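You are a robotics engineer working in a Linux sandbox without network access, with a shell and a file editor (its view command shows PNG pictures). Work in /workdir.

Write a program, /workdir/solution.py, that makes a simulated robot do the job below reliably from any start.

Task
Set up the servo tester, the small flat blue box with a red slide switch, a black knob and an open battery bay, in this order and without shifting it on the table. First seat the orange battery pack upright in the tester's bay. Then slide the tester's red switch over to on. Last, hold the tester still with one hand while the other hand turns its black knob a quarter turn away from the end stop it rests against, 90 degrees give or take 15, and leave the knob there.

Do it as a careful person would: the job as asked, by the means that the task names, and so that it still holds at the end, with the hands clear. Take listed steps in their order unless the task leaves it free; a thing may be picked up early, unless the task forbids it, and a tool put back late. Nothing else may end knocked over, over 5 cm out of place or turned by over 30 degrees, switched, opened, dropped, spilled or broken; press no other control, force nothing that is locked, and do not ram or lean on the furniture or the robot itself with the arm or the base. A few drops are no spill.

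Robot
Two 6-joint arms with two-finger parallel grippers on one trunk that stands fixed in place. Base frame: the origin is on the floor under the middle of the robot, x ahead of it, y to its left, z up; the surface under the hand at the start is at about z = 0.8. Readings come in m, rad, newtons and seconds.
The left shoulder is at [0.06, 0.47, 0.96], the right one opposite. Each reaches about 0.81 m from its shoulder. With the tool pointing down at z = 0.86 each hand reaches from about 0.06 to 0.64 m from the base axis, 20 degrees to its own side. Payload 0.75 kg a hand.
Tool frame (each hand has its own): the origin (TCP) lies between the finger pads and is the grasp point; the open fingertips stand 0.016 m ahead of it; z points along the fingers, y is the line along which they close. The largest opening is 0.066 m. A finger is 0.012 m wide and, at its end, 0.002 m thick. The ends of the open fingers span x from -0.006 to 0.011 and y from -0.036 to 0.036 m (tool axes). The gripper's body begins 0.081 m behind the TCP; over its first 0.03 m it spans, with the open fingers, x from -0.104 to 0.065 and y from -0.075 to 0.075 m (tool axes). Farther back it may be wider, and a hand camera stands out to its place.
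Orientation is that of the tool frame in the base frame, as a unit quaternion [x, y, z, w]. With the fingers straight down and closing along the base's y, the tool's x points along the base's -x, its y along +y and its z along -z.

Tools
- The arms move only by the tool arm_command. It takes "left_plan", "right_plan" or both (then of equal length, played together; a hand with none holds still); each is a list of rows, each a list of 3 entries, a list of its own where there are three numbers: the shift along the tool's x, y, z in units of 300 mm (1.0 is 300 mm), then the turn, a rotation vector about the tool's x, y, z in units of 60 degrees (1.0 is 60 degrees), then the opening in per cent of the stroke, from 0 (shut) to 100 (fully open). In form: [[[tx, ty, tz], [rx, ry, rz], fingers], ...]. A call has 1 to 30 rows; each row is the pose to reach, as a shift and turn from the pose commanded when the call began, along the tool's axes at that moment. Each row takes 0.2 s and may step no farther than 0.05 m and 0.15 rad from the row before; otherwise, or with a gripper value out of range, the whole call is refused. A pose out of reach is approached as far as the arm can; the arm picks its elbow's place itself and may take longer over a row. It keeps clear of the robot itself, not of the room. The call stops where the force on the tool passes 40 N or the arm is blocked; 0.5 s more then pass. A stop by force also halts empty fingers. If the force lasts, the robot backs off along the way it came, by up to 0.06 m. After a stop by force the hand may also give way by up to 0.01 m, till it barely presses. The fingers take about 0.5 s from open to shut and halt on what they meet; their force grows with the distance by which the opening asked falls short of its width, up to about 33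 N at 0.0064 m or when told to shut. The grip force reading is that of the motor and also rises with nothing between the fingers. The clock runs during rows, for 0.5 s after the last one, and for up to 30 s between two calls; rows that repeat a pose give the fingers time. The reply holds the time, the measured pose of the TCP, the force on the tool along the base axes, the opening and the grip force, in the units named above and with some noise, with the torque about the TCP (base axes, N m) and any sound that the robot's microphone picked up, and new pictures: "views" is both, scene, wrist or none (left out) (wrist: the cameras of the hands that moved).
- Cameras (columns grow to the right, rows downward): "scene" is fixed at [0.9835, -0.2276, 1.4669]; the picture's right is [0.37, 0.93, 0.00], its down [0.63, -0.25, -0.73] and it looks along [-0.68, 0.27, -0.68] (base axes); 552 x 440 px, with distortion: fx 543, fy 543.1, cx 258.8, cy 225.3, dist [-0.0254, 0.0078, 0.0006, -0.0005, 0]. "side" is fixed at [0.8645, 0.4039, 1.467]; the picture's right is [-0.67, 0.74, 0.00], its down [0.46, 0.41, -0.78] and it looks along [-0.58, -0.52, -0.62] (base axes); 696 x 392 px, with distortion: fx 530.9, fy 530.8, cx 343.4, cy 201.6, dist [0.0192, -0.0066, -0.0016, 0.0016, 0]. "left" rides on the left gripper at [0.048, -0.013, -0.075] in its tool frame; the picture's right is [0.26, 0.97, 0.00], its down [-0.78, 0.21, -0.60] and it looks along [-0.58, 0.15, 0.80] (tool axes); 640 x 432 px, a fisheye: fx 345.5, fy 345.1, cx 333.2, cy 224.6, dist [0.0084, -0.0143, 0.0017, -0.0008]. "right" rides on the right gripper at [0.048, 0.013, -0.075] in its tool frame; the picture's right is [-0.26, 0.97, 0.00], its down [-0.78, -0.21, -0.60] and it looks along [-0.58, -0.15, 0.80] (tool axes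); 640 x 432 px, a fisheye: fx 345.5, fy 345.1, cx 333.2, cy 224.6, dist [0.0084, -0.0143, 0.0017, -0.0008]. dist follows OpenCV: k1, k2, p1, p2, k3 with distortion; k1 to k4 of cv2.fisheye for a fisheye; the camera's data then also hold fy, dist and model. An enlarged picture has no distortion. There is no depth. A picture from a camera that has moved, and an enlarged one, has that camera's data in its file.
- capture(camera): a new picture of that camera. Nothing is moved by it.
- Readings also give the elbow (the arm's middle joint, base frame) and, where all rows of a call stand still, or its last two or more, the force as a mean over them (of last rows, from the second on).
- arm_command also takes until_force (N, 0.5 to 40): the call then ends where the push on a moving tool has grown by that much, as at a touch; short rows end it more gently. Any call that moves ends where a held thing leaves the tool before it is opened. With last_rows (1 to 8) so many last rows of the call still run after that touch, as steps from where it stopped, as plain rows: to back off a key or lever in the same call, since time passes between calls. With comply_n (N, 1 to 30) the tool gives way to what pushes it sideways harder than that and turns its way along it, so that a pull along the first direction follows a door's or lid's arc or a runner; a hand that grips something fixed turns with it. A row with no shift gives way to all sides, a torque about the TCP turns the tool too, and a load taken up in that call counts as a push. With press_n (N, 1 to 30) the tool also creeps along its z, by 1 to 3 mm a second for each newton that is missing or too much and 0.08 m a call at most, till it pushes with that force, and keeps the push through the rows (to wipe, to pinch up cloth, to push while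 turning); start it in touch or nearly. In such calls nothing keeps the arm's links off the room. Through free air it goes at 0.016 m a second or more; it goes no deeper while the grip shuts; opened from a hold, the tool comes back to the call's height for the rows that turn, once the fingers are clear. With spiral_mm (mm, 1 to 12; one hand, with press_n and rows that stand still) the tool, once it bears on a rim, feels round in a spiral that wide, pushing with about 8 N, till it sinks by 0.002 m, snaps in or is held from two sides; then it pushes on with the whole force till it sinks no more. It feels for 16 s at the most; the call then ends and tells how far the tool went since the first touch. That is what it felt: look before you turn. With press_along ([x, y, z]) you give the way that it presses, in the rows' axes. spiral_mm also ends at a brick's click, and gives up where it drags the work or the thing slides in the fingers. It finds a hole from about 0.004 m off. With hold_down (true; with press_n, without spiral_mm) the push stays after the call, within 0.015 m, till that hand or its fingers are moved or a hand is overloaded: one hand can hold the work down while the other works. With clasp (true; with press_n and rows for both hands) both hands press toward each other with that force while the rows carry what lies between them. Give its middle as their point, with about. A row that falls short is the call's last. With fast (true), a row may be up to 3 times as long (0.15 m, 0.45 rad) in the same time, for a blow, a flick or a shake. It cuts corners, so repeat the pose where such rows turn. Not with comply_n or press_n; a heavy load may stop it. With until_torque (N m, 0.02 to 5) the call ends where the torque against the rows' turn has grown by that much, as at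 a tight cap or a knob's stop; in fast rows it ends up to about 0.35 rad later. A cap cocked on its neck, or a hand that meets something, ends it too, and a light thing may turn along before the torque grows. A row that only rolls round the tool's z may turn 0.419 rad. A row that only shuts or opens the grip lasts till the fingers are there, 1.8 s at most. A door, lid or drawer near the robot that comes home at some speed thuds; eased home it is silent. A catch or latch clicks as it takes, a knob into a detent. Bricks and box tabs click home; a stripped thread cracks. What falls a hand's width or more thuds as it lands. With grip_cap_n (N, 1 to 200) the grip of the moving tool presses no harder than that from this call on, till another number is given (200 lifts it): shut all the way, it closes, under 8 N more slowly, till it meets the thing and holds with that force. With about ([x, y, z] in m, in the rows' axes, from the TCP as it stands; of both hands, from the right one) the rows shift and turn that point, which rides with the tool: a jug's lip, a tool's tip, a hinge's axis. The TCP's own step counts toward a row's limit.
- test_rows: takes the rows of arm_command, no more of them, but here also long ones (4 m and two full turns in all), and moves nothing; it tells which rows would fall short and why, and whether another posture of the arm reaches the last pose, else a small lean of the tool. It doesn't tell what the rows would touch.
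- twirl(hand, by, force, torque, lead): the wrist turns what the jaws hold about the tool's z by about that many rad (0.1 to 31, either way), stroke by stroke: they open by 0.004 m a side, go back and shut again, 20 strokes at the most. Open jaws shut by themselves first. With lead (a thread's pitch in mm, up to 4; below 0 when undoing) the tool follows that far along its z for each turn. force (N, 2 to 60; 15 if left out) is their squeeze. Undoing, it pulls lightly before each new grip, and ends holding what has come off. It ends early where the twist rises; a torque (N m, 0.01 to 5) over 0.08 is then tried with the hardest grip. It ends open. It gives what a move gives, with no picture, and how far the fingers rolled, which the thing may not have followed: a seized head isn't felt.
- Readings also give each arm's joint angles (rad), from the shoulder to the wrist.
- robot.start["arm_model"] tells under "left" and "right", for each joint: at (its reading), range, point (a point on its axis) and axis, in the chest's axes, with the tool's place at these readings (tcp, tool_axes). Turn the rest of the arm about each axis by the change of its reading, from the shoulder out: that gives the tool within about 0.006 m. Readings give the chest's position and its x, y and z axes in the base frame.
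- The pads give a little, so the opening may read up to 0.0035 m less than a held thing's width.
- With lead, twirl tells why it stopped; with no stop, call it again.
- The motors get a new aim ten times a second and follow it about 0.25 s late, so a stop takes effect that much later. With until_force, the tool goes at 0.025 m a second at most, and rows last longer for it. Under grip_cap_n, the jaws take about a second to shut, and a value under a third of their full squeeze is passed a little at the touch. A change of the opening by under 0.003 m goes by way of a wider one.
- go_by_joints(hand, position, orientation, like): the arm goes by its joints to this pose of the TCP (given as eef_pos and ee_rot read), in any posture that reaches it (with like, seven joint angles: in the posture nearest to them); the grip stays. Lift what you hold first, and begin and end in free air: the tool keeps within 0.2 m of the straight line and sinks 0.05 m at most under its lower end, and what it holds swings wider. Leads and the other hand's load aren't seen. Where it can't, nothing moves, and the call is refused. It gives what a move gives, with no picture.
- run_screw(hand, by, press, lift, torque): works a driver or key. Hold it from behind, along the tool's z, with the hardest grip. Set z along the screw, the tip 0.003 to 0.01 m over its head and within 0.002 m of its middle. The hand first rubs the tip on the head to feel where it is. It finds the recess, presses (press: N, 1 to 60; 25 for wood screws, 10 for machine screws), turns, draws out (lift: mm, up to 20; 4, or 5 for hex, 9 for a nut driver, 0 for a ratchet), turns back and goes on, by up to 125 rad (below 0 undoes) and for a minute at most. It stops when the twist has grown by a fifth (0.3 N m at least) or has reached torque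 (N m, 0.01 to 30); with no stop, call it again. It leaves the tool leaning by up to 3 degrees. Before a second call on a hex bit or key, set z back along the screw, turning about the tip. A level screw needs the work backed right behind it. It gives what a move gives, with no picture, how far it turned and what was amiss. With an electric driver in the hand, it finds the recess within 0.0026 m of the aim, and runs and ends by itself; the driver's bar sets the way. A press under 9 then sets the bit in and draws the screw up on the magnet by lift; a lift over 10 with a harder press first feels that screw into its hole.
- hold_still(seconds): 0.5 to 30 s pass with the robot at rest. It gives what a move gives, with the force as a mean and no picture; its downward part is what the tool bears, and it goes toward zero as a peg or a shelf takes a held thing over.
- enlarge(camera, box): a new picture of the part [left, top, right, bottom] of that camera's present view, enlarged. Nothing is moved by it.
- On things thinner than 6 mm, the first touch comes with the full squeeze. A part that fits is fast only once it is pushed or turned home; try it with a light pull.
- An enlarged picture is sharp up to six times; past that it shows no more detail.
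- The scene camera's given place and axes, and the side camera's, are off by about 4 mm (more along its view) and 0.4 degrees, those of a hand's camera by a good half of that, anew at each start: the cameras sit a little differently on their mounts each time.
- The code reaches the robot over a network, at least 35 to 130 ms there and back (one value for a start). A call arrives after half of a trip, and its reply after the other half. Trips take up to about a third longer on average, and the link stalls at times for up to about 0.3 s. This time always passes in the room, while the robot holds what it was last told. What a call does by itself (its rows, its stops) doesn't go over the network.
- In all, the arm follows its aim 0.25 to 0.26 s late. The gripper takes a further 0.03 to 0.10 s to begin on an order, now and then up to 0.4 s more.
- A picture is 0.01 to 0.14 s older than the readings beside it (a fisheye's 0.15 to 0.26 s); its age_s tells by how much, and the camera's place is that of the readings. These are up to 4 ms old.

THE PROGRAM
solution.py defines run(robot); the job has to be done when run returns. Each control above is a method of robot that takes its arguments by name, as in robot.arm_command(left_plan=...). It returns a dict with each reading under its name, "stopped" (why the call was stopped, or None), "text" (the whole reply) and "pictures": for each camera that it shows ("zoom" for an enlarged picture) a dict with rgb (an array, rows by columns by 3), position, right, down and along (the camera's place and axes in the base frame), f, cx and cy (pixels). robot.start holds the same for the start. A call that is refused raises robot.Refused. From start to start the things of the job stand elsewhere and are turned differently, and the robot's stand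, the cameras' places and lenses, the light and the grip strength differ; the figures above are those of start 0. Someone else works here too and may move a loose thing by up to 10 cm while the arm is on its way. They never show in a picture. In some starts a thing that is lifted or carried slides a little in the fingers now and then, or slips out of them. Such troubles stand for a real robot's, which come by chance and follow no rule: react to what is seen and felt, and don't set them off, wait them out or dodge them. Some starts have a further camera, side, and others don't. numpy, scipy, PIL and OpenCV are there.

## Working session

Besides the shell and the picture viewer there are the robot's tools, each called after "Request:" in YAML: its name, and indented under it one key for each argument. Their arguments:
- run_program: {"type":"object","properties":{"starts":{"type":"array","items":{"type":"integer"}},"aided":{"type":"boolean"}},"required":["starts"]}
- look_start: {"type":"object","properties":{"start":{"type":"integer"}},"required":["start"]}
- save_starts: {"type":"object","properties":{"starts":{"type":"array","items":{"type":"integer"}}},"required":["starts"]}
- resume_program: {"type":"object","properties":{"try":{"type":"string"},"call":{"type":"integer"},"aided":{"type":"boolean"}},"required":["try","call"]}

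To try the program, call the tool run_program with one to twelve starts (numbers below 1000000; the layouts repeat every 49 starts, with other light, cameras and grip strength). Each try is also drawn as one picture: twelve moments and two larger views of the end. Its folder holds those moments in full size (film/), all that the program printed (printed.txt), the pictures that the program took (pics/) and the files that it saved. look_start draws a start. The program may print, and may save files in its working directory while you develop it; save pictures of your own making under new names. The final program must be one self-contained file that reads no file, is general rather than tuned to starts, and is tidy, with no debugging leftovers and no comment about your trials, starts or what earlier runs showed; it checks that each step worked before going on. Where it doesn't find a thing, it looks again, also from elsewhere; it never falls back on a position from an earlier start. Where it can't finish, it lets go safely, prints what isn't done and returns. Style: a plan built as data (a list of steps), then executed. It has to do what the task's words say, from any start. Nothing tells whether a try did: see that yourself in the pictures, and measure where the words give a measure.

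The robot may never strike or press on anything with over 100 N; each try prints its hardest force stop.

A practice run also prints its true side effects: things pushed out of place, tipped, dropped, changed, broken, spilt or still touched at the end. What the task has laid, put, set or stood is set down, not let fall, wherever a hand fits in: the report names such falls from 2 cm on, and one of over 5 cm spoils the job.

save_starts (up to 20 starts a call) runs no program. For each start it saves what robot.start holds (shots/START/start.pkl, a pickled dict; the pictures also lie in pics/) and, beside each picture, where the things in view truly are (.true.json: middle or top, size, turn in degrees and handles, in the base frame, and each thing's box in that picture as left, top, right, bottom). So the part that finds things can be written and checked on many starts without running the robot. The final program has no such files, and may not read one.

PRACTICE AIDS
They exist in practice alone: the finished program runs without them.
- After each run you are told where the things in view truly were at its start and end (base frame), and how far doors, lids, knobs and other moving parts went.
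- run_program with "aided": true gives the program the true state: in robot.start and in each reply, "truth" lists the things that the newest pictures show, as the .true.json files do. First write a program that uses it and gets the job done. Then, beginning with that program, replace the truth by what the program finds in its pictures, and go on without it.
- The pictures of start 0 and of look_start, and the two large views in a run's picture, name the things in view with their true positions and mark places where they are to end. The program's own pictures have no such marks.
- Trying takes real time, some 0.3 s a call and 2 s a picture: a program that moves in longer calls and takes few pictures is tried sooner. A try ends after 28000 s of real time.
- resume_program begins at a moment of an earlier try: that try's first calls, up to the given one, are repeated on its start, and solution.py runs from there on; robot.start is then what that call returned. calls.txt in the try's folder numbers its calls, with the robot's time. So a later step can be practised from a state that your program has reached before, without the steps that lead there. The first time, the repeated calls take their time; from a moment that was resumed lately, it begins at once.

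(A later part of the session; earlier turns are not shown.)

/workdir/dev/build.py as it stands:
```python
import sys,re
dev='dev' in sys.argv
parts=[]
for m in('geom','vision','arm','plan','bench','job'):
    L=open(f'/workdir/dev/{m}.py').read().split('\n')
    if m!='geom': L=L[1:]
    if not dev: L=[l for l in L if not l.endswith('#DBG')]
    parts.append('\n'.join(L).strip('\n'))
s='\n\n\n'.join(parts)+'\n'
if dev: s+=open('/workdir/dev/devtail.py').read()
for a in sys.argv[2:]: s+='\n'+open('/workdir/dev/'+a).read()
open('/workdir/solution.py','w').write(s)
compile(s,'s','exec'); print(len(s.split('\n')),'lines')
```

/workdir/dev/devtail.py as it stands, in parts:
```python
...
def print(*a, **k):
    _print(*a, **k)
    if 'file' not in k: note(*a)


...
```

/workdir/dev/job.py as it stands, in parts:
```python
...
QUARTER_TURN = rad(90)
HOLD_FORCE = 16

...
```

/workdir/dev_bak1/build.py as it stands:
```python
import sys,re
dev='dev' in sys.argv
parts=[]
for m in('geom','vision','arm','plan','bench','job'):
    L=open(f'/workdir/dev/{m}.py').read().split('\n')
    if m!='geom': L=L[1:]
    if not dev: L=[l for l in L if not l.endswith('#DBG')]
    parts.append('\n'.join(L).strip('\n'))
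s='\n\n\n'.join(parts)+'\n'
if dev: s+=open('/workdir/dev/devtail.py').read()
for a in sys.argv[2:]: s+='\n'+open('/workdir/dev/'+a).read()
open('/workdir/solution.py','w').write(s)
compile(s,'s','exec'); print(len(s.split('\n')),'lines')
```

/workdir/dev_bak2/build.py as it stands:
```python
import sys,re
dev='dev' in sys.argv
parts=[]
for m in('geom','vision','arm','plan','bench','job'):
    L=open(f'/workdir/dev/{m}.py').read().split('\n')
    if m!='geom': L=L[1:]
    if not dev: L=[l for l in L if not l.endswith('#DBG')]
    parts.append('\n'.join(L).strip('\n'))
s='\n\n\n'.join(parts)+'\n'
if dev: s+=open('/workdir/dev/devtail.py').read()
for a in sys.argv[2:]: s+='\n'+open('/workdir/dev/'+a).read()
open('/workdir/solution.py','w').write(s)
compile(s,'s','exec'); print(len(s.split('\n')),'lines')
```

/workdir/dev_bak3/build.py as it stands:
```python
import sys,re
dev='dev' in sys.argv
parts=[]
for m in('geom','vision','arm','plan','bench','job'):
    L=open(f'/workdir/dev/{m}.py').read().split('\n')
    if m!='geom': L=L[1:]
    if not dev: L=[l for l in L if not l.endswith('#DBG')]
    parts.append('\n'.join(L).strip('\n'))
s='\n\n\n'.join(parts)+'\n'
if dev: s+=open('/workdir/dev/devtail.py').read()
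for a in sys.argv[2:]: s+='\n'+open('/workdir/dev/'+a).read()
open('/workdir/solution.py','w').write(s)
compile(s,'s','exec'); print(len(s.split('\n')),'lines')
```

```bash
cd /workdir/dev; sed -i 's/^HOLD_FORCE = 16/HOLD_FORCE = 9/' job.py; cat vision.py; cat x5.py; python3 -c "
for n in (10007,54321,99999,123456,250000,333333,500001,654321,777777,888888,999999,700000): print(n,n%49)"
```

```text
from geom import *
# ------------------------------------------------------------------ the things' shapes
# Tester frame: origin on the table under its middle, x from OFF toward ON.
# Battery frame: origin in its middle, x along its width, z from its foot to its top.

PANEL, BAY_FLOOR, BAY_RIM = 18 * MM, 22 * MM, 44 * MM
CASE = block([0, 0, 10], [130, 90, 16])
BAY = block([-38, 22, 30.2], [46, 34, 28.4])
PLUG = block([0, 18, 26], [9, 6, 16])
SWITCH = block([-46, -24, 24.6], [12, 14, 13.2])
KNOB = block([34, -18, 26], [24.8, 24.8, 16])
DISPLAY = block([38, 26, 19.25], [36.2, 14.2, 0])
OUTLINE = block([0, 0, 18], [126.65, 87.15, 0])
PACK = block([0, 0, 0], [34, 22, 72])
LABEL = block([0, 0, -14.3], [26, 22, 20.4])
POINTER = np.r_[KNOB.mean(0)[:2], 35.3 * MM]
DIAL_MIDDLE = rad(90)                       # direction of the knob's pointer midway between its end stops
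SWITCH_TRAVEL = 12 * MM
RESTS = [(PACK[1, 2], np.eye(3)), (PACK[1, 1], turn([np.pi / 2, 0, 0])), (PACK[1, 0], turn([0, np.pi / 2, 0]))]
FINGER = np.array([[-1.3, 0, 16.3], [8.3, 0, 16.3], [8.3, 2.9, 16.3], [-16, 4, -25], [14.75, 15.8, -15]])


def is_blue(c):
    return c[..., 2] > 1.12 * c[..., 0] + 2


def is_orange(c):
    return (c[..., 1] < 0.68 * c[..., 0]) & (c[..., 2] < 0.58 * c[..., 1]) & (c[..., 0] > 45)


def is_red(c):
    return (c[..., 1] < 0.48 * c[..., 0]) & (c[..., 2] > 0.5 * c[..., 1]) & (c[..., 0] > 50)


def is_dark(c):
    return (c.max(axis=-1) < 66) & ~is_blue(c)


def is_pale(c):
    return (c[..., 1] > 0.88 * c[..., 0]) & (c[..., 1] > 85) & ~is_blue(c)


def is_table(c):
    return (c[..., 1] > 0.56 * c[..., 0]) & (c[..., 2] < 0.73 * c[..., 1]) & (c[..., 0] > 30)


# Kind of edge: a colour mix that falls across it, and tests for its inner and outer side.
EDGE_KINDS = {
    'case': ((-1.0, 0, 1.0), lambda a, b: (a[..., 2] > 0.85 * a[..., 0]) & is_table(b)),
    'outline': ((0, 0.5, 0.5), lambda a, b: is_blue(a) & ~is_dark(b)),
    'display': ((0, 1.0, 0), lambda a, b: is_pale(a) & (b[..., 1] < 0.75 * a[..., 1])),
    'switch': ((1.0, -0.5, -0.5), lambda a, b: is_red(a) & ~is_red(b) & ~is_dark(b)),
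    'knob': ((1.0, 0, -1.0), lambda a, b: ~is_blue(a) & (a[..., 0] < 130) & is_blue(b)),
    'finger': ((-0.5, -0.5, 0), lambda a, b: (a[..., 0] < 110) & (b.max(axis=-1) > 1.5 * a.max(axis=-1))),
    'pack': ((1.0, -1.33, 0), lambda a, b: is_orange(a) & ~is_orange(b) & ~is_dark(b)),
}
LEAST_DETAIL = {'outline': 1.5, 'display': 0.4}     # pixels per millimetre that it takes to make out the finer kinds


def box_edges(box, radius, spacing=3 * MM):
    """Rows of point, tangent and the two face normals along the edges of a rounded box."""
    core = box + np.outer([1, -1], [radius] * 3)
    rows = []
    for i, j, k in ((0, 1, 2), (1, 2, 0), (2, 0, 1)):
        count = max(3, int((core[1, i] - core[0, i]) / spacing))
        for s, a, b in itertools.product((np.arange(count) + 1) / (count + 1), (0, 1), (0, 1)):
            point = np.empty(3)
            point[[i, j, k]] = core[0, i] + s * (core[1, i] - core[0, i]), core[a, j], core[b, k]
            rows.append([point, np.eye(3)[i], np.eye(3)[j] * (2 * a - 1), np.eye(3)[k] * (2 * b - 1)])
    return np.array(rows)


def box_outline(box, radius):
    """A function that gives the rounded box's contour as seen from an eye point."""
    P, T, A, B = box_edges(box, radius).transpose(1, 0, 2)

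    def contour(eye):
        sight = eye - P
        seen = ((A * sight).sum(1) - radius) * ((B * sight).sum(1) - radius) < 0
        out = unit(np.cross(T, sight))
        out *= np.sign((out * (A + B)).sum(1))[:, None]
        return (P + radius * out)[seen], T[seen], out[seen]
    return contour


def decal_outline(box, trim, spacing):
    """The same for a rectangle that lies flat on the tester, less its corners."""
    rows = []
    for i, side in itertools.product((0, 1), (0, 1)):
        for s in np.linspace(box[0, i] + trim, box[1, i] - trim, int((box[1, i] - box[0, i]) / spacing)):
            point = box[side].copy()
            point[i] = s
            rows.append([point, np.eye(3)[i], np.eye(3)[1 - i] * (2 * side - 1)])
    return lambda eye: np.array(rows).transpose(1, 0, 2)


def label_outline(box):
    """The same for the upper and lower border of the battery's label, on the wide face that is turned to the eye."""
    def contour(eye):
        rows = np.array([[(x, box[int(eye[1] > 0), 1], box[end, 2]), (1, 0, 0), UP * (1 - 2 * end)]
                         for x in np.linspace(*box[:, 0], 8) for end in (0, 1)])
        facing = unit(eye - rows[:, 0])[:, 1] * np.sign(eye[1])
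        return rows[facing > 0.3].transpose(1, 0, 2)
    return contour


def knob_outline(box, taper=1.6 * MM):
    """The same for the knob: the far rim of its top, the near rim of its foot and its flanks."""
    middle, radius = box.mean(0), (box[1, 0] - box[0, 0]) / 2
    angle = np.linspace(0, 2 * np.pi, 28, endpoint=False)
    out = np.c_[np.cos(angle), np.sin(angle), 0 * angle]

    def contour(eye):
        toward = unit((eye - middle) * [1, 1, 0])
        facing = out @ toward
        top = middle + out * (radius - taper) + UP * (box[1, 2] - middle[2])
        foot = middle + out * radius + UP * (box[0, 2] - middle[2])
        far, near = facing < -0.3, facing > 0.3
        parts = [(top[far], np.cross(UP, out[far]), out[far]), (foot[near], np.cross(UP, out[near]), out[near])]
        for side in (np.cross(UP, toward), np.cross(toward, UP)):
            s = np.linspace(-0.35, 0.35, 4)[:, None]
            flank = middle + side * (radius - taper * (s + 0.5)) + UP * s * (box[1, 2] - box[0, 2])
            parts.append((flank, np.tile(UP, (4, 1)), np.tile(side, (4, 1))))
        return [np.vstack(column) for column in zip(*parts)]
    return contour


def finger_outline(opening):
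    """The same for the edges of both fingertips that a hand's own camera sees, in the tool frame."""
    rows = []
    for side in (-1, 1):
        far, near, outer, far_root, outer_root = (FINGER * MM + [0, opening / 2, 0]) * [1, side, 1]
        for a, b, count, out in ((far, near, 8, UP), (far, far_root, 14, [0, -side, 0]), (outer, outer_root, 14, UP)):
            rows += [[a + s * (b - a), unit(b - a), out] for s in np.linspace(0.12, 0.88, count)]
    return lambda eye: np.array(rows, float).transpose(1, 0, 2)


def blocked(points, eye, box):
    """Whether the lines from the points to the eye pass through the box."""
    ray = eye - points
    ray[np.abs(ray) < 1e-9] = 1e-9
    ends = (box[:, None, :] - points) / ray
    enter, leave = ends.min(0).max(1), ends.max(0).min(1)
    return (leave > np.maximum(enter, 0)) & (enter < 1)


def spread(shift, spin):
    """Covariance of a pose from its standard deviations along and about the base axes."""
    return np.diag(np.maximum(np.r_[np.broadcast_to(shift, 3), np.broadcast_to(spin, 3)], 1e-6) ** 2)


def on_table(shift, spin):
    return spread([shift, shift, 0], [0, 0, spin])


class Node:
    """A pose to be fitted, with what was believed of it beforehand and how firmly."""

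    def __init__(self, pose, doubt, pivot=None):
        self.pose, self.prior = pose.copy(), pose.copy()
        self.doubt = self.prior_doubt = doubt
        self.pivot = np.zeros(3) if pivot is None else carry(inv(pose), pivot)

    def drift(self):
        return np.r_[carry(self.pose, self.pivot) - carry(self.prior, self.pivot),
                     rotvec(self.pose[:3, :3] @ self.prior[:3, :3].T)]


class Body(Node):
    """A thing as parts: (kind of edge, contour function, solid box or None)."""

    def __init__(self, parts, pose, doubt=spread(0, 0)):
        super().__init__(pose, doubt)
        self.parts = parts


def tester_parts():
    return [('case', box_outline(CASE, 2.1 * MM), CASE), ('case', box_outline(BAY, 2.5 * MM), BAY),
            ('outline', decal_outline(OUTLINE, 5 * MM, 3 * MM), None),
            ('display', decal_outline(DISPLAY, 2 * MM, 2 * MM), None),
            ('knob', knob_outline(KNOB), KNOB), (None, None, PLUG)]


TESTER_PARTS = tester_parts()
SWITCH_PARTS = [('switch', box_outline(SWITCH, 2.4 * MM), SWITCH)]
PACK_PARTS = [('pack', box_outline(PACK, 1.5 * MM), PACK), ('pack', label_outline(LABEL), PACK)]


# ------------------------------------------------------------------ pictures

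def camera_pose(picture):
    U, _, V = np.linalg.svd(np.column_stack([picture[k] for k in ('right', 'down', 'along')]))
    return frame(picture['position'], U @ V)


def balanced(rgb):
    """The picture with its colour cast evened out, going by the table top that fills much of it."""
    rgb = rgb.astype(np.float32)
    sample = rgb[::6, ::6].reshape(-1, 3)
    sample = sample[is_table(sample) & (sample[:, 0] > 120) & (sample[:, 1] > 0.66 * sample[:, 0])]
    if len(sample) > 200:
        rgb[..., 1] *= np.clip(0.77 / np.median(sample[:, 1] / sample[:, 0]), 0.9, 1.08)
    return rgb


class View(Node):
    """A picture with its lens, the pose of its camera and the spheres (x, y, z, radius) that stand in its way."""

    def __init__(self, picture, pose, doubt=spread(0, 0), pivot=None, blinds=np.zeros((0, 4))):
        super().__init__(pose, doubt, pivot)
        self.picture = picture
        self.rgb = balanced(picture['rgb'])
        blinds = np.c_[carry(inv(pose), blinds[:, :3]), blinds[:, 3]]
        self.blinds = blinds[norm(blinds[:, :3], axis=1) > blinds[:, 3] + 5 * MM]

    def project(self, points):
        pic = self.picture
        x, y, z = np.moveaxis(carry(inv(self.pose), points), -1, 0)
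        k = pic.get('dist', np.zeros(5))
        if pic.get('model') == 'fisheye':
            r = np.hypot(x, y) + 1e-12
            a = np.minimum(np.arctan2(r, z), 1.4)
            scale = a * (1 + k[0] * a ** 2 + k[1] * a ** 4 + k[2] * a ** 6 + k[3] * a ** 8) / r
            u, v = x * scale, y * scale
        else:
            x, y = x / np.maximum(z, 1e-3), y / np.maximum(z, 1e-3)
            r2 = np.minimum(x * x + y * y, 2.0)
            scale = 1 + k[0] * r2 + k[1] * r2 ** 2
            u = x * scale + 2 * k[2] * x * y + k[3] * (r2 + 2 * x * x)
            v = y * scale + 2 * k[3] * x * y + k[2] * (r2 + 2 * y * y)
        return np.stack([pic['cx'] + pic['f'] * u, pic['cy'] + pic.get('fy', pic['f']) * v], -1)

    def meet(self, pixel, height):
        """Where the ray through a pixel meets a level plane (lens distortion left out)."""
        pic = self.picture
        xy = (np.asarray(pixel) - [pic['cx'], pic['cy']]) / pic['f']
        depth = norm(xy) / np.tan(norm(xy) + 1e-9) if pic.get('model') == 'fisheye' else 1.0
        ray = self.pose[:3, :3] @ np.r_[xy, depth]
        return self.pose[:3, 3] + ray * (height - self.pose[2, 3]) / min(ray[2], -1e-3)

    def inside(self, pixels, margin=0):
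        height, width = self.rgb.shape[:2]
        return ((pixels >= margin) & (pixels <= np.array([width, height]) - 1 - margin)).all(-1)

    def colours(self, pixels):
        grid = pixels.astype(np.float32)
        return cv2.remap(self.rgb, grid[..., 0], grid[..., 1], cv2.INTER_LINEAR, borderMode=cv2.BORDER_REPLICATE)

    def hidden(self, points, bodies, skip=None):
        rays, centres = carry(inv(self.pose), points), self.blinds[:, :3]
        along = np.clip(unit(rays) @ centres.T, 0, norm(rays, axis=1)[:, None])
        result = ((centres ** 2).sum(1) - along ** 2 < self.blinds[:, 3] ** 2).any(1)
        for body in bodies:
            back = inv(body.pose)
            for _, _, solid in body.parts:
                if solid is not None and solid is not skip:
                    result |= blocked(carry(back, points), carry(back, self.pose[:3, 3]), solid)
        return result


def find_edges(view, body, bodies, reach):
    """Looks across each visible piece of the body's contour, `reach` metres each way, for its edge.

    Gives the pieces' points, the picture normals, the edges' pixels and the pieces looked at."""
    eye = view.pose[:3, 3]
    found, looked = [], 0
    for kind, contour, solid in body.parts:
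        if kind is None or kind == 'outline' and reach > 1.6 * MM:
            continue
        P, T, out = contour(carry(inv(body.pose), eye))
        world = carry(body.pose, P)
        pixel = view.project(world)
        normal = unit(view.project(carry(body.pose, P + T * MM)) - pixel) @ [[0, 1], [-1, 0]]
        across = ((view.project(carry(body.pose, P + out * MM)) - pixel) * normal).sum(1)
        keep = view.inside(pixel, 4) & (world[:, 2] > TABLE - 0.01) & (np.abs(across) >= LEAST_DETAIL.get(kind, 0))
        backdrop = eye + (world - eye) * ((eye[2] - TABLE) / (eye[2] - world[:, 2:]))
        keep &= ~view.hidden(backdrop if kind == 'case' else world + UP * 0.3 * MM, bodies, solid)
        if not keep.any():
            continue
        P, world, pixel, normal = P[keep], world[keep], pixel[keep], (normal * np.sign(across)[:, None])[keep]
        scale = view.picture['f'] / norm(world - eye, axis=1).mean()
        span, side = int(np.clip(reach * scale, 2, 45)), int(np.clip(0.8 * MM * scale, 3, 4))
        steps = np.arange(-span - side, span + side + 1)
        rays = pixel[:, None] + steps[:, None] * normal[:, None]
        sideways = (normal @ [[0, 1], [-1, 0]])[:, None]
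        colour = np.mean([view.colours(rays + k * sideways) for k in (-1.5, 0, 1.5)], 0)
        mix, test = EDGE_KINDS[kind]
        level = colour @ np.array(mix, np.float32)
        if kind == 'outline':
            strength = level - np.maximum(np.roll(level, 2, 1), np.roll(level, -2, 1))
            shape = level
        else:
            strength = shape = np.roll(level, 1, 1) - np.roll(level, -1, 1)
        good = (shape >= np.roll(shape, 1, 1)) & (shape > np.roll(shape, -1, 1)) & (strength > 8)
        good &= test(np.roll(colour, side, 1), np.roll(colour, -side, 1))
        good &= (np.abs(steps) <= span) & view.inside(rays, side)
        merit = np.where(good, strength / (1 + (2 * steps / span) ** 2), 0)
        row = np.flatnonzero(merit.max(1) > 0)
        at = merit.argmax(1)[row]
        before, peak, after = (shape[row, at + k] for k in (-1, 0, 1))
        offset = steps[at] + 0.5 * (before - after) / (before - 2 * peak + after - 1e-6)
        edge = pixel[row] + offset[:, None] * normal[row]
        found.append(np.c_[P[row], normal[row], edge])
        looked += len(P)
    return (np.vstack(found) if found else np.zeros((0, 7))), looked


def fit(views, bodies, reach):
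    """Moves cameras and things, within their priors, until the contours lie on the pictures' edges.

    Gives for each view and body the number of edge pieces that agree and the number looked at."""
    nodes = views + bodies
    stages = [r for r in (16 * MM, 10 * MM, 6 * MM, 4 * MM, 2.5 * MM) if r <= reach] + [1.5 * MM, 1.2 * MM]
    tally = np.zeros((len(views), len(bodies), 2), int)
    for stage in stages:
        pairs = [(i, j, *find_edges(view, body, bodies, stage))
                 for i, view in enumerate(views) for j, body in enumerate(bodies)]
        for softness in (1.0, 0.5, 0.25, 0.25):
            H = block_diag(*[inv(node.prior_doubt) for node in nodes])
            g = H @ np.concatenate([node.drift() for node in nodes])
            for i, j, edges, looked in pairs:
                view, body = views[i], bodies[j]
                tally[i, j] = 0, looked
                if not len(edges):
                    continue
                world, normal = carry(body.pose, edges[:, :3]), edges[:, 3:5]
                pixels = view.project(world + np.vstack([np.zeros(3), np.eye(3)])[:, None] * 1e-5)
                miss = ((pixels[0] - edges[:, 5:]) * normal).sum(1)
                slope = ((pixels[1:] - pixels[0]) * normal).sum(2).T / 1e-5
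                scale = view.picture['f'] / norm(world - view.pose[:3, 3], axis=1)
                noise = np.hypot(0.5, 0.25 * MM * scale)
                weight = (1 + (miss / np.maximum(softness * stage * scale, noise)) ** 2) ** -2 / (2 * noise) ** 2
                J = np.zeros((len(edges), len(nodes), 6))
                for index, node, sign in ((i, view, -1), (len(views) + j, body, 1)):
                    J[:, index] = sign * np.c_[slope, np.cross(world - carry(node.pose, node.pivot), slope)]
                J = J.reshape(len(edges), -1)
                H += J.T @ (J * weight[:, None])
                g += J.T @ (miss * weight)
                tally[i, j, 0] = (np.abs(miss) < 1.5 * noise).sum()
            for node, step in zip(nodes, -np.linalg.solve(H, g).reshape(-1, 6)):
                node.pose = moved(node.pose, step[:3], step[3:], carry(node.pose, node.pivot))
    doubt = inv(H)
    for k, node in enumerate(nodes):
        node.doubt = doubt[6 * k:6 * k + 6, 6 * k:6 * k + 6]
    return tally


def search(view, parts, poses, span, axes=np.eye(3)):
    """The pose, among these and their shifts up to span along two axes, whose contours best match the colours."""
    line = np.arange(-span, span + MM, 3 * MM)
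    shifts = np.array([(x, y, 0) for x in line for y in line]) @ axes.T
    best = 0.0, None
    for pose in poses:
        body, score = Body(parts, pose), []
        for kind, contour, solid in parts:
            if kind in (None, 'outline'):
                continue
            P, _, out = contour(carry(inv(pose), view.pose[:3, 3]))
            keep = np.flatnonzero(~view.hidden(carry(pose, P + UP * MM), [body], solid))
            keep = keep[::max(1, len(keep) // 24)]
            if len(keep):
                inner, outer = (view.colours(view.project(carry(pose, (P + k * out)[keep]) + shifts[:, None]))
                                for k in (-3.5 * MM, 3.5 * MM))
                score.append(EDGE_KINDS[kind][1](inner, outer).mean(1))
        score = np.mean(score or [[0.0]], 0)
        if score.max() > best[0]:
            best = score.max(), moved(pose, shifts[score > score.max() - 1e-6].mean(0))
    return best


def aim_at(view, body):
    """Turns a camera of uncertain aim by up to about ten degrees, so that the body lies where the picture shows it."""
    sight = body.pose[:3, 3] - view.pose[:3, 3]
    _, apparent = search(view, body.parts, [body.pose], 0.19 * norm(sight), lean(heading(sight), np.arccos(-unit(sight)[2])))
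    if apparent is not None:
        view.pose = moved(view.pose, spin=np.cross(unit(apparent[:3, 3] - view.pose[:3, 3]), unit(sight)))


def blobs(view, mask, height, least, most):
    """Places on the work area of the mask's patches that are from least to most square metres large."""
    mask = cv2.morphologyEx(mask.astype(np.uint8), cv2.MORPH_OPEN, np.ones((3, 3), np.uint8))
    _, _, stats, centres = cv2.connectedComponentsWithStats(mask)
    places = []
    for k in np.argsort(-stats[1:, cv2.CC_STAT_AREA])[:25] + 1:
        place = view.meet(centres[k], height)
        area = stats[k, cv2.CC_STAT_AREA] * (norm(place - view.pose[:3, 3]) / view.picture['f']) ** 2
        if least < area < most and 0.18 < place[0] < 0.76 and abs(place[1]) < 0.48:
            places.append(place)
    return places[:4]


def quality(tally):
    """Share of the edge pieces looked at that agree; it is low where only a few were in view."""
    agree, looked = tally.reshape(-1, 2).sum(0)
    return agree / (looked + 20)


def spot_tester(view):
    """The likeliest rough pose of the tester in one picture, or None."""
    options = [search(view, TESTER_PARTS + SWITCH_PARTS, [flat(x, y, rad(yaw)) for yaw in range(0, 360, 6)], 18 * MM)
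               for x, y, _ in blobs(view, is_blue(view.rgb), TABLE + PANEL, 2e-3, 25e-3)]
    return max([(0.25, None)] + options, key=lambda option: option[0])[1]


def fit_resting_pack(view, place, others):
    """Quality and pose of the battery, standing or lying, that best explains an orange patch at the place."""
    eye = view.pose[:3, 3]
    options = [(0.0, None)]
    for height, R in RESTS:
        middle = eye + (place - eye) * (TABLE + height - eye[2]) / (place[2] - eye[2])
        for yaws in np.split(np.arange(0, 180, 10), 3):
            rough = search(view, PACK_PARTS[:1], [frame(middle, turn(UP * rad(yaw)) @ R) for yaw in yaws], 21 * MM)[1]
            if rough is not None:
                pack = Body(PACK_PARTS[:1], rough, on_table(10 * MM, rad(20)))
                options.append((quality(fit([view], [pack] + others, 6 * MM)[:, 0]), pack.pose))
    return max(options, key=lambda option: option[0])


def foot_down(views, pack):
    """The battery's pose, turned end over end if its white label shows that its foot is at the other end."""
    patch = np.array([(x, 11, z) for x in np.linspace(-11, 11, 8) for z in np.linspace(6, 22, 8)]) * MM
    evidence = 0.0
    for view, side in itertools.product(views, (1, -1)):
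        facing = side * unit(carry(inv(pack), view.pose[:3, 3]) - [0, side * PACK[1, 1], 0])[1]
        top, foot = (is_orange(view.colours(view.project(carry(pack, patch * [1, side, end]))[None])).mean()
                     for end in (1, -1))
        evidence += max(facing, 0) * (top - foot)
    return pack if evidence >= 0 else pack @ frame(R=turn([0, np.pi, 0]))


def switch_in(views, tester, others):
    """How far the switch has slid from off; None if it is not in view."""
    options = [(5, None)]
    for slid in np.linspace(0, SWITCH_TRAVEL, 4):
        switch = Body(SWITCH_PARTS, tester @ frame([slid, 0, 0]), on_table(2 * MM, 0))
        agree = fit(views, [switch] + others, 4 * MM)[:, 0, 0].sum()
        if tester[:3, 0] @ switch.doubt[:3, :3] @ tester[:3, 0] < (0.7 * MM) ** 2:
            options.append((agree, np.clip((inv(tester) @ switch.pose)[0, 3], 0, SWITCH_TRAVEL)))
    return max(options, key=lambda option: option[0])[1]


def pointer_in(view, tester):
    """Direction, on the tester's panel, of the white line on the knob; None if it is not in view."""
    along, across = np.linspace(3.5, 8.5, 11) * MM, np.linspace(-2.5, 2.5, 21) * MM
    strip = np.array([[(r, w, 0) for w in across] for r in along])
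    angles = rad(np.arange(0, 360, 3))
    points = carry(tester, POINTER + np.array([strip @ turn(UP * angle).T for angle in angles]))
    pixels = view.project(points)
    level = view.colours(pixels.reshape(len(angles), -1, 2)).min(-1).reshape(points.shape[:3])
    k = np.percentile(level[:, :, 9:12].mean(2), 20, axis=1).argmax()
    weight = np.maximum(level[k] - (level[k].max() + np.median(level)) / 2, 0)
    if weight.max(1).min() < 10 or not view.inside(pixels[k]).all():
        return None
    return wrap(angles[k] + np.arctan(np.polyfit(along, weight @ across / weight.sum(1), 1)[0]))
import sys,glob,json,numpy as np
np.set_printoptions(precision=2,suppress=True,linewidth=200)
R={}
for f in glob.glob(f'/workdir/runs/{sys.argv[1]}*/notes.txt'):
    for l in open(f):
        if l.startswith('EXP'): R.setdefault(l[4],[]).append(json.loads(l[6:]))
for m,v in R.items():
    v=np.array(v); lat=np.linalg.norm(v[...,:2],axis=-1)
    print(m,len(v),'lat rms',np.sqrt((lat**2).mean(0)),'max',lat.max(0),'z rms',np.sqrt((v[...,2]**2).mean(0)),'zmax',np.abs(v[...,2]).max(0))
10007 11
54321 29
99999 39
123456 25
250000 2
333333 35
500001 5
654321 24
777777 0
888888 28
999999 7
700000 35
```

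```bash
cd /workdir/dev; cat > noside.py <<'E'
_run0 = plain_run
def plain_run(robot):
    print('has side:', 'side' in robot.start['pictures'])
    robot.start = dict(robot.start, pictures={k: v for k, v in robot.start['pictures'].items() if k != 'side'})
    _run0(robot)
E
python3 build.py dev noside.py; cat ../s.sh
```

```text
1712 lines
#!/bin/bash
# short summary of runs
for r in "$@"; do for d in /workdir/runs/$r*; do echo "######## $(basename $d)"; grep -E "^== rec|While|cost|!!|Trace|Error|done|^calls|^turned" $d/notes.txt | cut -c1-150; grep TRUTH $d/notes.txt | sed -n '1p;$p' | cut -c9-170; done; done
```

Request:
run_program:
  starts: [10007,54321,99999,123456,250000,333333,500001,654321,777777,888888,999999,700001]
  aided: true

```text
start 10007: the program ran to its end; ended at 239 s after 130 calls; force stops 0; side effects: none; picture: runs/030_start10007/film.png
truly, at the start (base frame, m): battery pack middle [0.516, 0.184, 0.836], turned -98.0 degrees; servo tester bay top [0.594, -0.175, 0.822], turned 160.0 degrees; servo tester switch middle [0.617, -0.134, 0.825], slid to 0.0 (shut 0.0, open 0.012); servo tester middle [0.566, -0.141, 0.822], turned 160.0 degrees; servo tester knob middle [0.54, -0.112, 0.826], turned to -70.0 degrees (shut -70.0, open 70.0); extension lead plug middle [0.56, -0.158, 0.825], turned 160.0 degrees
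truly, at the end (base frame, m): battery pack middle [0.596, -0.173, 0.858], turned 161.0 degrees; servo tester bay top [0.595, -0.174, 0.822], turned 160.0 degrees; servo tester switch middle [0.607, -0.129, 0.825], slid to 0.012 (shut 0.0, open 0.012); servo tester middle [0.566, -0.141, 0.822], turned 160.0 degrees; servo tester knob middle [0.541, -0.112, 0.826], turned to 19.0 degrees (shut -70.0, open 70.0); extension lead plug middle [0.56, -0.157, 0.825], turned 160.0 degrees
truly, parts that move: servo tester switch slides from 0 (shut) to 12 (open) mm: 0 at the start, 0 to 12 on the way, 12 at the end; servo tester knob turns from -70 (shut) to 70 (open) degrees: -70 at the start, -70 to 19 on the way, 19 at the end; thrust stand arming switch slides from 0 (shut) to 12 (open) mm: 0 at the start, 0 to 0 on the way, 0 at the end; throttle knob turns from -60 (shut) to 60 (open) degrees: -60 at the start, -60 to -60 on the way, -60 at the end; thrust stand guard lid turns from 0 (shut) to 105 (open) degrees: -0 at the start, -0 to -0 on the way, -0 at the end; port aileron turns from -18 (shut) to 18 (open) degrees: 0 at the start, 0 to 0 on the way, 0 at the end; servo tester bay contact slides from 0 (shut) to 2 (open) mm: -0 at the start, -0 to 2.1 on the way, 2 at the end; second folding propeller half turns from 0 (shut) to 85 (open) degrees: -0 at the start, -0 to -0 on the way, -0 at the end
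has side: True
All steps are done.
calls 130 pictures 53 clock 238.6

start 54321: the program ran to its end; ended at 192 s after 102 calls; force stops 0; side effects: none; picture: runs/030_start54321/film.png
truly, at the start (base frame, m): battery pack middle [0.309, 0.111, 0.836], turned -13.0 degrees; servo tester bay top [0.556, -0.186, 0.822], turned 178.0 degrees; servo tester switch middle [0.566, -0.141, 0.825], slid to 0.0 (shut 0.0, open 0.012); servo tester middle [0.519, -0.163, 0.822], turned 178.0 degrees; servo tester knob middle [0.486, -0.144, 0.826], turned to -70.0 degrees (shut -70.0, open 70.0)
truly, at the end (base frame, m): battery pack middle [0.555, -0.188, 0.858], turned -4.0 degrees; servo tester bay top [0.554, -0.188, 0.822], turned 177.0 degrees; servo tester switch middle [0.553, -0.141, 0.825], slid to 0.012 (shut 0.0, open 0.012); servo tester middle [0.518, -0.164, 0.822], turned 177.0 degrees; servo tester knob middle [0.485, -0.144, 0.826], turned to 18.5 degrees (shut -70.0, open 70.0); extension lead plug middle [0.517, -0.182, 0.825], turned 177.0 degrees
truly, parts that move: servo tester switch slides from 0 (shut) to 12 (open) mm: 0 at the start, 0 to 12 on the way, 12 at the end; servo tester knob turns from -70 (shut) to 70 (open) degrees: -70 at the start, -70 to 18.7 on the way, 18.5 at the end; servo tester bay contact slides from 0 (shut) to 2 (open) mm: -0 at the start, -0 to 2.1 on the way, 2 at the end; port aileron turns from -18 (shut) to 18 (open) degrees: 0 at the start, 0 to 0 on the way, 0 at the end; second folding propeller half turns from 0 (shut) to 85 (open) degrees: -0 at the start, -0 to -0 on the way, -0 at the end; throttle knob turns from -60 (shut) to 60 (open) degrees: -60 at the start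, -60 to -60 on the way, -60 at the end; thrust stand arming switch slides from 0 (shut) to 12 (open) mm: 0 at the start, 0 to 0 on the way, 0 at the end
has side: True
All steps are done.
calls 102 pictures 38 clock 191.6

start 99999: the program ran to its end; ended at 261 s after 163 calls; force stops 0; side effects: none; picture: runs/030_start99999/film.png
truly, at the start (base frame, m): battery pack middle [0.355, 0.116, 0.836], turned -14.0 degrees; servo tester bay top [0.485, -0.213, 0.822], turned -174.0 degrees; servo tester switch middle [0.488, -0.166, 0.825], slid to 0.0 (shut 0.0, open 0.012); servo tester middle [0.445, -0.195, 0.822], turned -174.0 degrees; servo tester knob middle [0.409, -0.181, 0.826], turned to -70.0 degrees (shut -70.0, open 70.0); extension lead plug middle [0.447, -0.213, 0.825], turned -174.0 degrees; servo extension lead middle [0.657, -0.122, 0.805]
truly, at the end (base frame, m): battery pack middle [0.487, -0.215, 0.858], turned 6.0 degrees; servo tester bay top [0.485, -0.213, 0.822], turned -174.0 degrees; servo tester switch middle [0.476, -0.168, 0.825], slid to 0.012 (shut 0.0, open 0.012); servo tester middle [0.445, -0.195, 0.822], turned -174.0 degrees; servo tester knob middle [0.409, -0.181, 0.826], turned to 19.1 degrees (shut -70.0, open 70.0); extension lead plug middle [0.446, -0.213, 0.825], turned -174.0 degrees
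truly, parts that move: servo tester switch slides from 0 (shut) to 12 (open) mm: 0 at the start, 0 to 12 on the way, 12 at the end; servo tester knob turns from -70 (shut) to 70 (open) degrees: -70 at the start, -70 to 19.1 on the way, 19.1 at the end; port aileron turns from -18 (shut) to 18 (open) degrees: 0 at the start, 0 to 0 on the way, 0 at the end; second folding propeller half turns from 0 (shut) to 85 (open) degrees: -0 at the start, -0 to -0 on the way, -0 at the end; throttle knob turns from -60 (shut) to 60 (open) degrees: -60 at the start, -60 to -60 on the way, -60 at the end; thrust stand arming switch slides from 0 (shut) to 12 (open) mm: 0 at the start, 0 to 0 on the way, 0 at the end; servo tester bay contact slides from 0 (shut) to 2 (open) mm: -0 at the start, -0 to 2.1 on the way, 2 at the end
has side: True
All steps are done.
calls 163 pictures 71 clock 260.8

start 123456: the program ran to its end; ended at 181 s after 95 calls; force stops 0; side effects: none; picture: runs/030_start123456/film.png
truly, at the start (base frame, m): battery pack middle [0.488, 0.135, 0.836], turned 28.0 degrees; servo tester bay top [0.418, -0.074, 0.822], turned -72.0 degrees; servo tester switch middle [0.372, -0.081, 0.825], slid to 0.0 (shut 0.0, open 0.012); servo tester middle [0.409, -0.117, 0.822], turned -72.0 degrees; servo tester knob middle [0.403, -0.155, 0.826], turned to -70.0 degrees (shut -70.0, open 70.0); servo extension lead middle [0.648, -0.054, 0.805]
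truly, at the end (base frame, m): battery pack middle [0.419, -0.074, 0.858], turned -72.0 degrees; servo tester bay top [0.417, -0.073, 0.822], turned -72.0 degrees; servo tester switch middle [0.375, -0.091, 0.825], slid to 0.012 (shut 0.0, open 0.012); servo tester middle [0.408, -0.116, 0.822], turned -72.0 degrees; servo tester knob middle [0.401, -0.154, 0.826], turned to 20.6 degrees (shut -70.0, open 70.0); extension lead plug middle [0.425, -0.111, 0.825], turned -72.0 degrees
truly, parts that move: servo tester switch slides from 0 (shut) to 12 (open) mm: 0 at the start, 0 to 12 on the way, 12 at the end; servo tester knob turns from -70 (shut) to 70 (open) degrees: -70 at the start, -70 to 20.6 on the way, 20.6 at the end; servo tester bay contact slides from 0 (shut) to 2 (open) mm: -0 at the start, -0 to 2.1 on the way, 2 at the end; throttle knob turns from -60 (shut) to 60 (open) degrees: -60 at the start, -60 to -60 on the way, -60 at the end; thrust stand arming switch slides from 0 (shut) to 12 (open) mm: 0 at the start, 0 to 0 on the way, 0 at the end
has side: True
All steps are done.
calls 95 pictures 37 clock 181.0

start 250000: the program ran to its end; ended at 210 s after 116 calls; force stops 0; side effects: none; picture: runs/030_start250000/film.png
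truly, at the start (base frame, m): battery pack middle [0.394, 0.136, 0.836], turned 98.0 degrees; servo tester bay top [0.488, -0.179, 0.822], turned 95.0 degrees; servo tester switch middle [0.534, -0.183, 0.825], slid to 0.0 (shut 0.0, open 0.012); servo tester middle [0.506, -0.139, 0.822], turned 95.0 degrees; servo tester knob middle [0.521, -0.103, 0.826], turned to -70.0 degrees (shut -70.0, open 70.0)
truly, at the end (base frame, m): battery pack middle [0.486, -0.18, 0.858], turned 95.0 degrees; servo tester bay top [0.486, -0.179, 0.822], turned 95.0 degrees; servo tester switch middle [0.531, -0.171, 0.825], slid to 0.012 (shut 0.0, open 0.012); servo tester middle [0.505, -0.139, 0.822], turned 95.0 degrees; servo tester knob middle [0.52, -0.104, 0.826], turned to 19.5 degrees (shut -70.0, open 70.0); extension lead plug middle [0.487, -0.141, 0.825], turned 95.0 degrees; servo extension lead middle [0.642, -0.094, 0.823]
truly, parts that move: servo tester switch slides from 0 (shut) to 12 (open) mm: 0 at the start, 0 to 12 on the way, 12 at the end; servo tester knob turns from -70 (shut) to 70 (open) degrees: -70 at the start, -70 to 19.5 on the way, 19.5 at the end; servo tester bay contact slides from 0 (shut) to 2 (open) mm: -0 at the start, -0 to 2.1 on the way, 2 at the end; port aileron turns from -18 (shut) to 18 (open) degrees: 0 at the start, 0 to 0 on the way, 0 at the end; second folding propeller half turns from 0 (shut) to 85 (open) degrees: -0 at the start, -0 to -0 on the way, -0 at the end; throttle knob turns from -60 (shut) to 60 (open) degrees: -60 at the start, -60 to -60 on the way, -60 at the end; thrust stand arming switch slides from 0 (shut) to 12 (open) mm: 0 at the start, 0 to 0 on the way, 0 at the end
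has side: True
All steps are done.
calls 116 pictures 42 clock 209.8

start 333333: the program ran to its end; ended at 214 s after 121 calls; force stops 0; side effects: none; picture: runs/030_start333333/film.png
truly, at the start (base frame, m): battery pack middle [0.464, 0.214, 0.836], turned -90.0 degrees; servo tester bay top [0.438, -0.167, 0.822], turned 82.0 degrees; servo tester switch middle [0.482, -0.181, 0.825], slid to 0.0 (shut 0.0, open 0.012); servo tester middle [0.465, -0.132, 0.822], turned 82.0 degrees; servo tester knob middle [0.488, -0.101, 0.826], turned to -70.0 degrees (shut -70.0, open 70.0); extension lead plug middle [0.447, -0.13, 0.825], turned 82.0 degrees; servo extension lead middle [0.591, -0.027, 0.823]; banana plug middle [0.694, -0.121, 0.803], turned 107.0 degrees
truly, at the end (base frame, m): battery pack middle [0.438, -0.167, 0.858], turned -96.0 degrees; servo tester bay top [0.438, -0.167, 0.822], turned 82.0 degrees; servo tester switch middle [0.484, -0.169, 0.825], slid to 0.012 (shut 0.0, open 0.012); servo tester middle [0.465, -0.132, 0.822], turned 82.0 degrees; servo tester knob middle [0.488, -0.101, 0.826], turned to 19.0 degrees (shut -70.0, open 70.0); extension lead plug middle [0.447, -0.129, 0.825], turned 82.0 degrees
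truly, parts that move: servo tester switch slides from 0 (shut) to 12 (open) mm: 0 at the start, 0 to 12 on the way, 12 at the end; servo tester knob turns from -70 (shut) to 70 (open) degrees: -70 at the start, -70 to 19 on the way, 19 at the end; servo tester bay contact slides from 0 (shut) to 2 (open) mm: -0 at the start, -0 to 2.1 on the way, 2 at the end; thrust stand arming switch slides from 0 (shut) to 12 (open) mm: 0 at the start, 0 to 0 on the way, 0 at the end; throttle knob turns from -60 (shut) to 60 (open) degrees: -60 at the start, -60 to -60 on the way, -60 at the end
has side: True
All steps are done.
calls 121 pictures 51 clock 214.2

start 500001: the program ran to its end; ended at 195 s after 106 calls; force stops 0; side effects: none; picture: runs/030_start500001/film.png
truly, at the start (base frame, m): battery pack middle [0.481, 0.264, 0.836], turned -61.0 degrees; servo tester bay top [0.426, 0.029, 0.822], turned 8.0 degrees; servo tester switch middle [0.425, -0.018, 0.825], slid to 0.0 (shut 0.0, open 0.012); servo tester middle [0.467, 0.013, 0.822], turned 8.0 degrees; servo tester knob middle [0.503, 0.0, 0.826], turned to -70.0 degrees (shut -70.0, open 70.0); extension lead plug middle [0.464, 0.031, 0.825], turned 8.0 degrees
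truly, at the end (base frame, m): battery pack middle [0.427, 0.028, 0.858], turned 8.0 degrees; servo tester bay top [0.426, 0.029, 0.822], turned 9.0 degrees; servo tester switch middle [0.437, -0.016, 0.825], slid to 0.012 (shut 0.0, open 0.012); servo tester middle [0.467, 0.013, 0.822], turned 9.0 degrees; servo tester knob middle [0.503, 0.001, 0.826], turned to 20.7 degrees (shut -70.0, open 70.0); extension lead plug middle [0.464, 0.031, 0.825], turned 9.0 degrees
truly, parts that move: servo tester switch slides from 0 (shut) to 12 (open) mm: 0 at the start, 0 to 12 on the way, 12 at the end; servo tester knob turns from -70 (shut) to 70 (open) degrees: -70 at the start, -70 to 20.7 on the way, 20.7 at the end; servo tester bay contact slides from 0 (shut) to 2 (open) mm: -0 at the start, -0 to 2.1 on the way, 2 at the end; throttle knob turns from -60 (shut) to 60 (open) degrees: -60 at the start, -60 to -60 on the way, -60 at the end; thrust stand arming switch slides from 0 (shut) to 12 (open) mm: 0 at the start, 0 to 0 on the way, 0 at the end
has side: True
All steps are done.
calls 106 pictures 40 clock 194.7

start 654321: the program ran to its end; ended at 236 s after 139 calls; force stops 0; side effects: none; picture: runs/030_start654321/film.png
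truly, at the start (base frame, m): battery pack middle [0.385, 0.126, 0.836], turned 172.0 degrees; servo tester bay top [0.585, -0.04, 0.822], turned -133.0 degrees; servo tester switch middle [0.557, -0.003, 0.825], slid to 0.0 (shut 0.0, open 0.012); servo tester middle [0.543, -0.053, 0.822], turned -133.0 degrees; servo tester knob middle [0.507, -0.065, 0.826], turned to -70.0 degrees (shut -70.0, open 70.0)
truly, at the end (base frame, m): battery pack middle [0.586, -0.042, 0.858], turned 46.0 degrees; servo tester bay top [0.584, -0.041, 0.822], turned -134.0 degrees; servo tester switch middle [0.548, -0.012, 0.825], slid to 0.012 (shut 0.0, open 0.012); servo tester middle [0.542, -0.053, 0.822], turned -134.0 degrees; servo tester knob middle [0.506, -0.065, 0.826], turned to 20.1 degrees (shut -70.0, open 70.0); extension lead plug middle [0.555, -0.065, 0.825], turned -134.0 degrees; hex driver middle [0.654, -0.58, 0.804], turned 164.0 degrees
truly, parts that move: servo tester switch slides from 0 (shut) to 12 (open) mm: 0 at the start, 0 to 12 on the way, 12 at the end; servo tester knob turns from -70 (shut) to 70 (open) degrees: -70 at the start, -70 to 20.1 on the way, 20.1 at the end; servo tester bay contact slides from 0 (shut) to 2 (open) mm: -0 at the start, -0 to 2.1 on the way, 2 at the end; throttle knob turns from -60 (shut) to 60 (open) degrees: -60 at the start, -60 to -60 on the way, -60 at the end; thrust stand arming switch slides from 0 (shut) to 12 (open) mm: 0 at the start, 0 to 0 on the way, 0 at the end
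has side: True
All steps are done.
calls 139 pictures 57 clock 236.1

start 777777: the program ran to its end; ended at 249 s after 122 calls; force stops 0; side effects: none; picture: runs/030_start777777/film.png
truly, at the start (base frame, m): battery pack middle [0.489, 0.146, 0.836], turned -95.0 degrees; servo tester bay top [0.548, -0.033, 0.822], turned 14.0 degrees; servo tester switch middle [0.551, -0.079, 0.825], slid to 0.0 (shut 0.0, open 0.012); servo tester middle [0.59, -0.045, 0.822], turned 14.0 degrees; servo tester knob middle [0.627, -0.054, 0.826], turned to -70.0 degrees (shut -70.0, open 70.0); extension lead plug middle [0.586, -0.028, 0.825], turned 14.0 degrees
truly, at the end (base frame, m): battery pack middle [0.547, -0.034, 0.858], turned -167.0 degrees; servo tester bay top [0.548, -0.033, 0.822], turned 14.0 degrees; servo tester switch middle [0.563, -0.077, 0.825], slid to 0.012 (shut 0.0, open 0.012); servo tester middle [0.59, -0.045, 0.822], turned 14.0 degrees; servo tester knob middle [0.627, -0.055, 0.826], turned to 22.8 degrees (shut -70.0, open 70.0)
truly, parts that move: servo tester switch slides from 0 (shut) to 12 (open) mm: 0 at the start, 0 to 12 on the way, 12 at the end; servo tester knob turns from -70 (shut) to 70 (open) degrees: -70 at the start, -70 to 22.8 on the way, 22.8 at the end; throttle knob turns from -60 (shut) to 60 (open) degrees: -60 at the start, -60 to -60 on the way, -60 at the end; thrust stand arming switch slides from 0 (shut) to 12 (open) mm: 0 at the start, 0 to 0 on the way, 0 at the end
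has side: True
All steps are done.
calls 122 pictures 40 clock 248.7

start 888888: the program ran to its end; ended at 315 s after 186 calls; force stops 6, the hardest at 40 N; side effects: none; picture: runs/030_start888888/film.png
truly, at the start (base frame, m): battery pack middle [0.325, 0.14, 0.836], turned 162.0 degrees; servo tester bay top [0.527, -0.164, 0.822], turned 65.0 degrees; servo tester switch middle [0.566, -0.19, 0.825], slid to 0.0 (shut 0.0, open 0.012); servo tester middle [0.563, -0.138, 0.822], turned 65.0 degrees; servo tester knob middle [0.593, -0.115, 0.826], turned to -70.0 degrees (shut -70.0, open 70.0)
truly, at the end (base frame, m): battery pack middle [0.531, -0.166, 0.858], turned 72.0 degrees; servo tester bay top [0.532, -0.166, 0.822], turned 69.0 degrees; servo tester switch middle [0.576, -0.179, 0.825], slid to 0.012 (shut 0.0, open 0.012); servo tester middle [0.566, -0.139, 0.822], turned 69.0 degrees; servo tester knob middle [0.596, -0.113, 0.826], turned to -24.0 degrees (shut -70.0, open 70.0); extension lead plug middle [0.55, -0.132, 0.825], turned 69.0 degrees
truly, parts that move: servo tester switch slides from 0 (shut) to 12 (open) mm: 0 at the start, 0 to 12 on the way, 12 at the end; servo tester knob turns from -70 (shut) to 70 (open) degrees: -70 at the start, -70 to -23.6 on the way, -24 at the end; servo tester bay contact slides from 0 (shut) to 2 (open) mm: -0 at the start, -0 to 2.1 on the way, 2 at the end; throttle knob turns from -60 (shut) to 60 (open) degrees: -60 at the start, -60 to -60 on the way, -60 at the end; thrust stand arming switch slides from 0 (shut) to 12 (open) mm: 0 at the start, 0 to 0 on the way, 0 at the end
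has side: True
While trying to turn the knob a quarter turn while holding the tester: the holding hand has missed the tester.
While trying to turn the knob a quarter turn while holding the tester: the two hands cannot both reach the tester.
While trying to turn the knob a quarter turn while holding the tester: the two hands cannot both reach the tester.
While trying to turn the knob a quarter turn while holding the tester: the two hands cannot both reach the tester.
Not done: turn the knob a quarter turn while holding the tester.
calls 186 pictures 56 clock 311.4

start 999999: the program ran to its end; ended at 230 s after 128 calls; force stops 0; side effects: none; picture: runs/030_start999999/film.png
truly, at the start (base frame, m): battery pack middle [0.459, 0.14, 0.836], turned 125.0 degrees; servo tester bay top [0.501, -0.066, 0.822], turned -102.0 degrees; servo tester switch middle [0.458, -0.049, 0.825], slid to 0.0 (shut 0.0, open 0.012); servo tester middle [0.472, -0.099, 0.822], turned -102.0 degrees; servo tester knob middle [0.448, -0.129, 0.826], turned to -70.0 degrees (shut -70.0, open 70.0); extension lead plug middle [0.49, -0.103, 0.825], turned -102.0 degrees; servo extension lead middle [0.678, -0.024, 0.805]
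truly, at the end (base frame, m): battery pack middle [0.501, -0.066, 0.858], turned 79.0 degrees; servo tester bay top [0.501, -0.066, 0.822], turned -102.0 degrees; servo tester switch middle [0.455, -0.061, 0.825], slid to 0.012 (shut 0.0, open 0.012); servo tester middle [0.472, -0.099, 0.822], turned -102.0 degrees; servo tester knob middle [0.448, -0.129, 0.826], turned to 20.1 degrees (shut -70.0, open 70.0); extension lead plug middle [0.49, -0.103, 0.825], turned -102.0 degrees
truly, parts that move: servo tester switch slides from 0 (shut) to 12 (open) mm: 0 at the start, 0 to 12 on the way, 12 at the end; servo tester knob turns from -70 (shut) to 70 (open) degrees: -70 at the start, -70 to 20.1 on the way, 20.1 at the end; throttle knob turns from -60 (shut) to 60 (open) degrees: -60 at the start, -60 to -60 on the way, -60 at the end; thrust stand arming switch slides from 0 (shut) to 12 (open) mm: 0 at the start, 0 to 0 on the way, 0 at the end; servo tester bay contact slides from 0 (shut) to 2 (open) mm: -0 at the start, -0 to -0 on the way, -0 at the end; port aileron turns from -18 (shut) to 18 (open) degrees: 0 at the start, 0 to 0 on the way, 0 at the end
has side: True
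All steps are done.
calls 128 pictures 52 clock 230.1

start 700001: the program ran to its end; ended at 187 s after 104 calls; force stops 0; side effects: none; picture: runs/030_start700001/film.png
truly, at the start (base frame, m): battery pack middle [0.37, 0.096, 0.836], turned -56.0 degrees; servo tester bay top [0.47, -0.061, 0.822], turned -11.0 degrees; servo tester switch middle [0.453, -0.105, 0.825], slid to 0.0 (shut 0.0, open 0.012); servo tester middle [0.503, -0.09, 0.822], turned -11.0 degrees; servo tester knob middle [0.533, -0.114, 0.826], turned to -70.0 degrees (shut -70.0, open 70.0)
truly, at the end (base frame, m): battery pack middle [0.471, -0.061, 0.858], turned -10.0 degrees; servo tester bay top [0.47, -0.061, 0.822], turned -11.0 degrees; servo tester switch middle [0.465, -0.107, 0.825], slid to 0.012 (shut 0.0, open 0.012); servo tester middle [0.503, -0.09, 0.822], turned -11.0 degrees; servo tester knob middle [0.533, -0.114, 0.826], turned to 20.1 degrees (shut -70.0, open 70.0); extension lead plug middle [0.506, -0.072, 0.825], turned -11.0 degrees; hex driver middle [0.654, -0.58, 0.804], turned 164.0 degrees
truly, parts that move: servo tester switch slides from 0 (shut) to 12 (open) mm: 0 at the start, 0 to 12 on the way, 12 at the end; servo tester knob turns from -70 (shut) to 70 (open) degrees: -70 at the start, -70 to 20.1 on the way, 20.1 at the end; servo tester bay contact slides from 0 (shut) to 2 (open) mm: -0 at the start, -0 to 2.1 on the way, 2 at the end; port aileron turns from -18 (shut) to 18 (open) degrees: 0 at the start, 0 to 0 on the way, 0 at the end; second folding propeller half turns from 0 (shut) to 85 (open) degrees: -0 at the start, -0 to -0 on the way, -0 at the end; throttle knob turns from -60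 (shut) to 60 (open) degrees: -60 at the start, -60 to -60 on the way, -60 at the end
has side: True
All steps are done.
calls 104 pictures 40 clock 187.1
```

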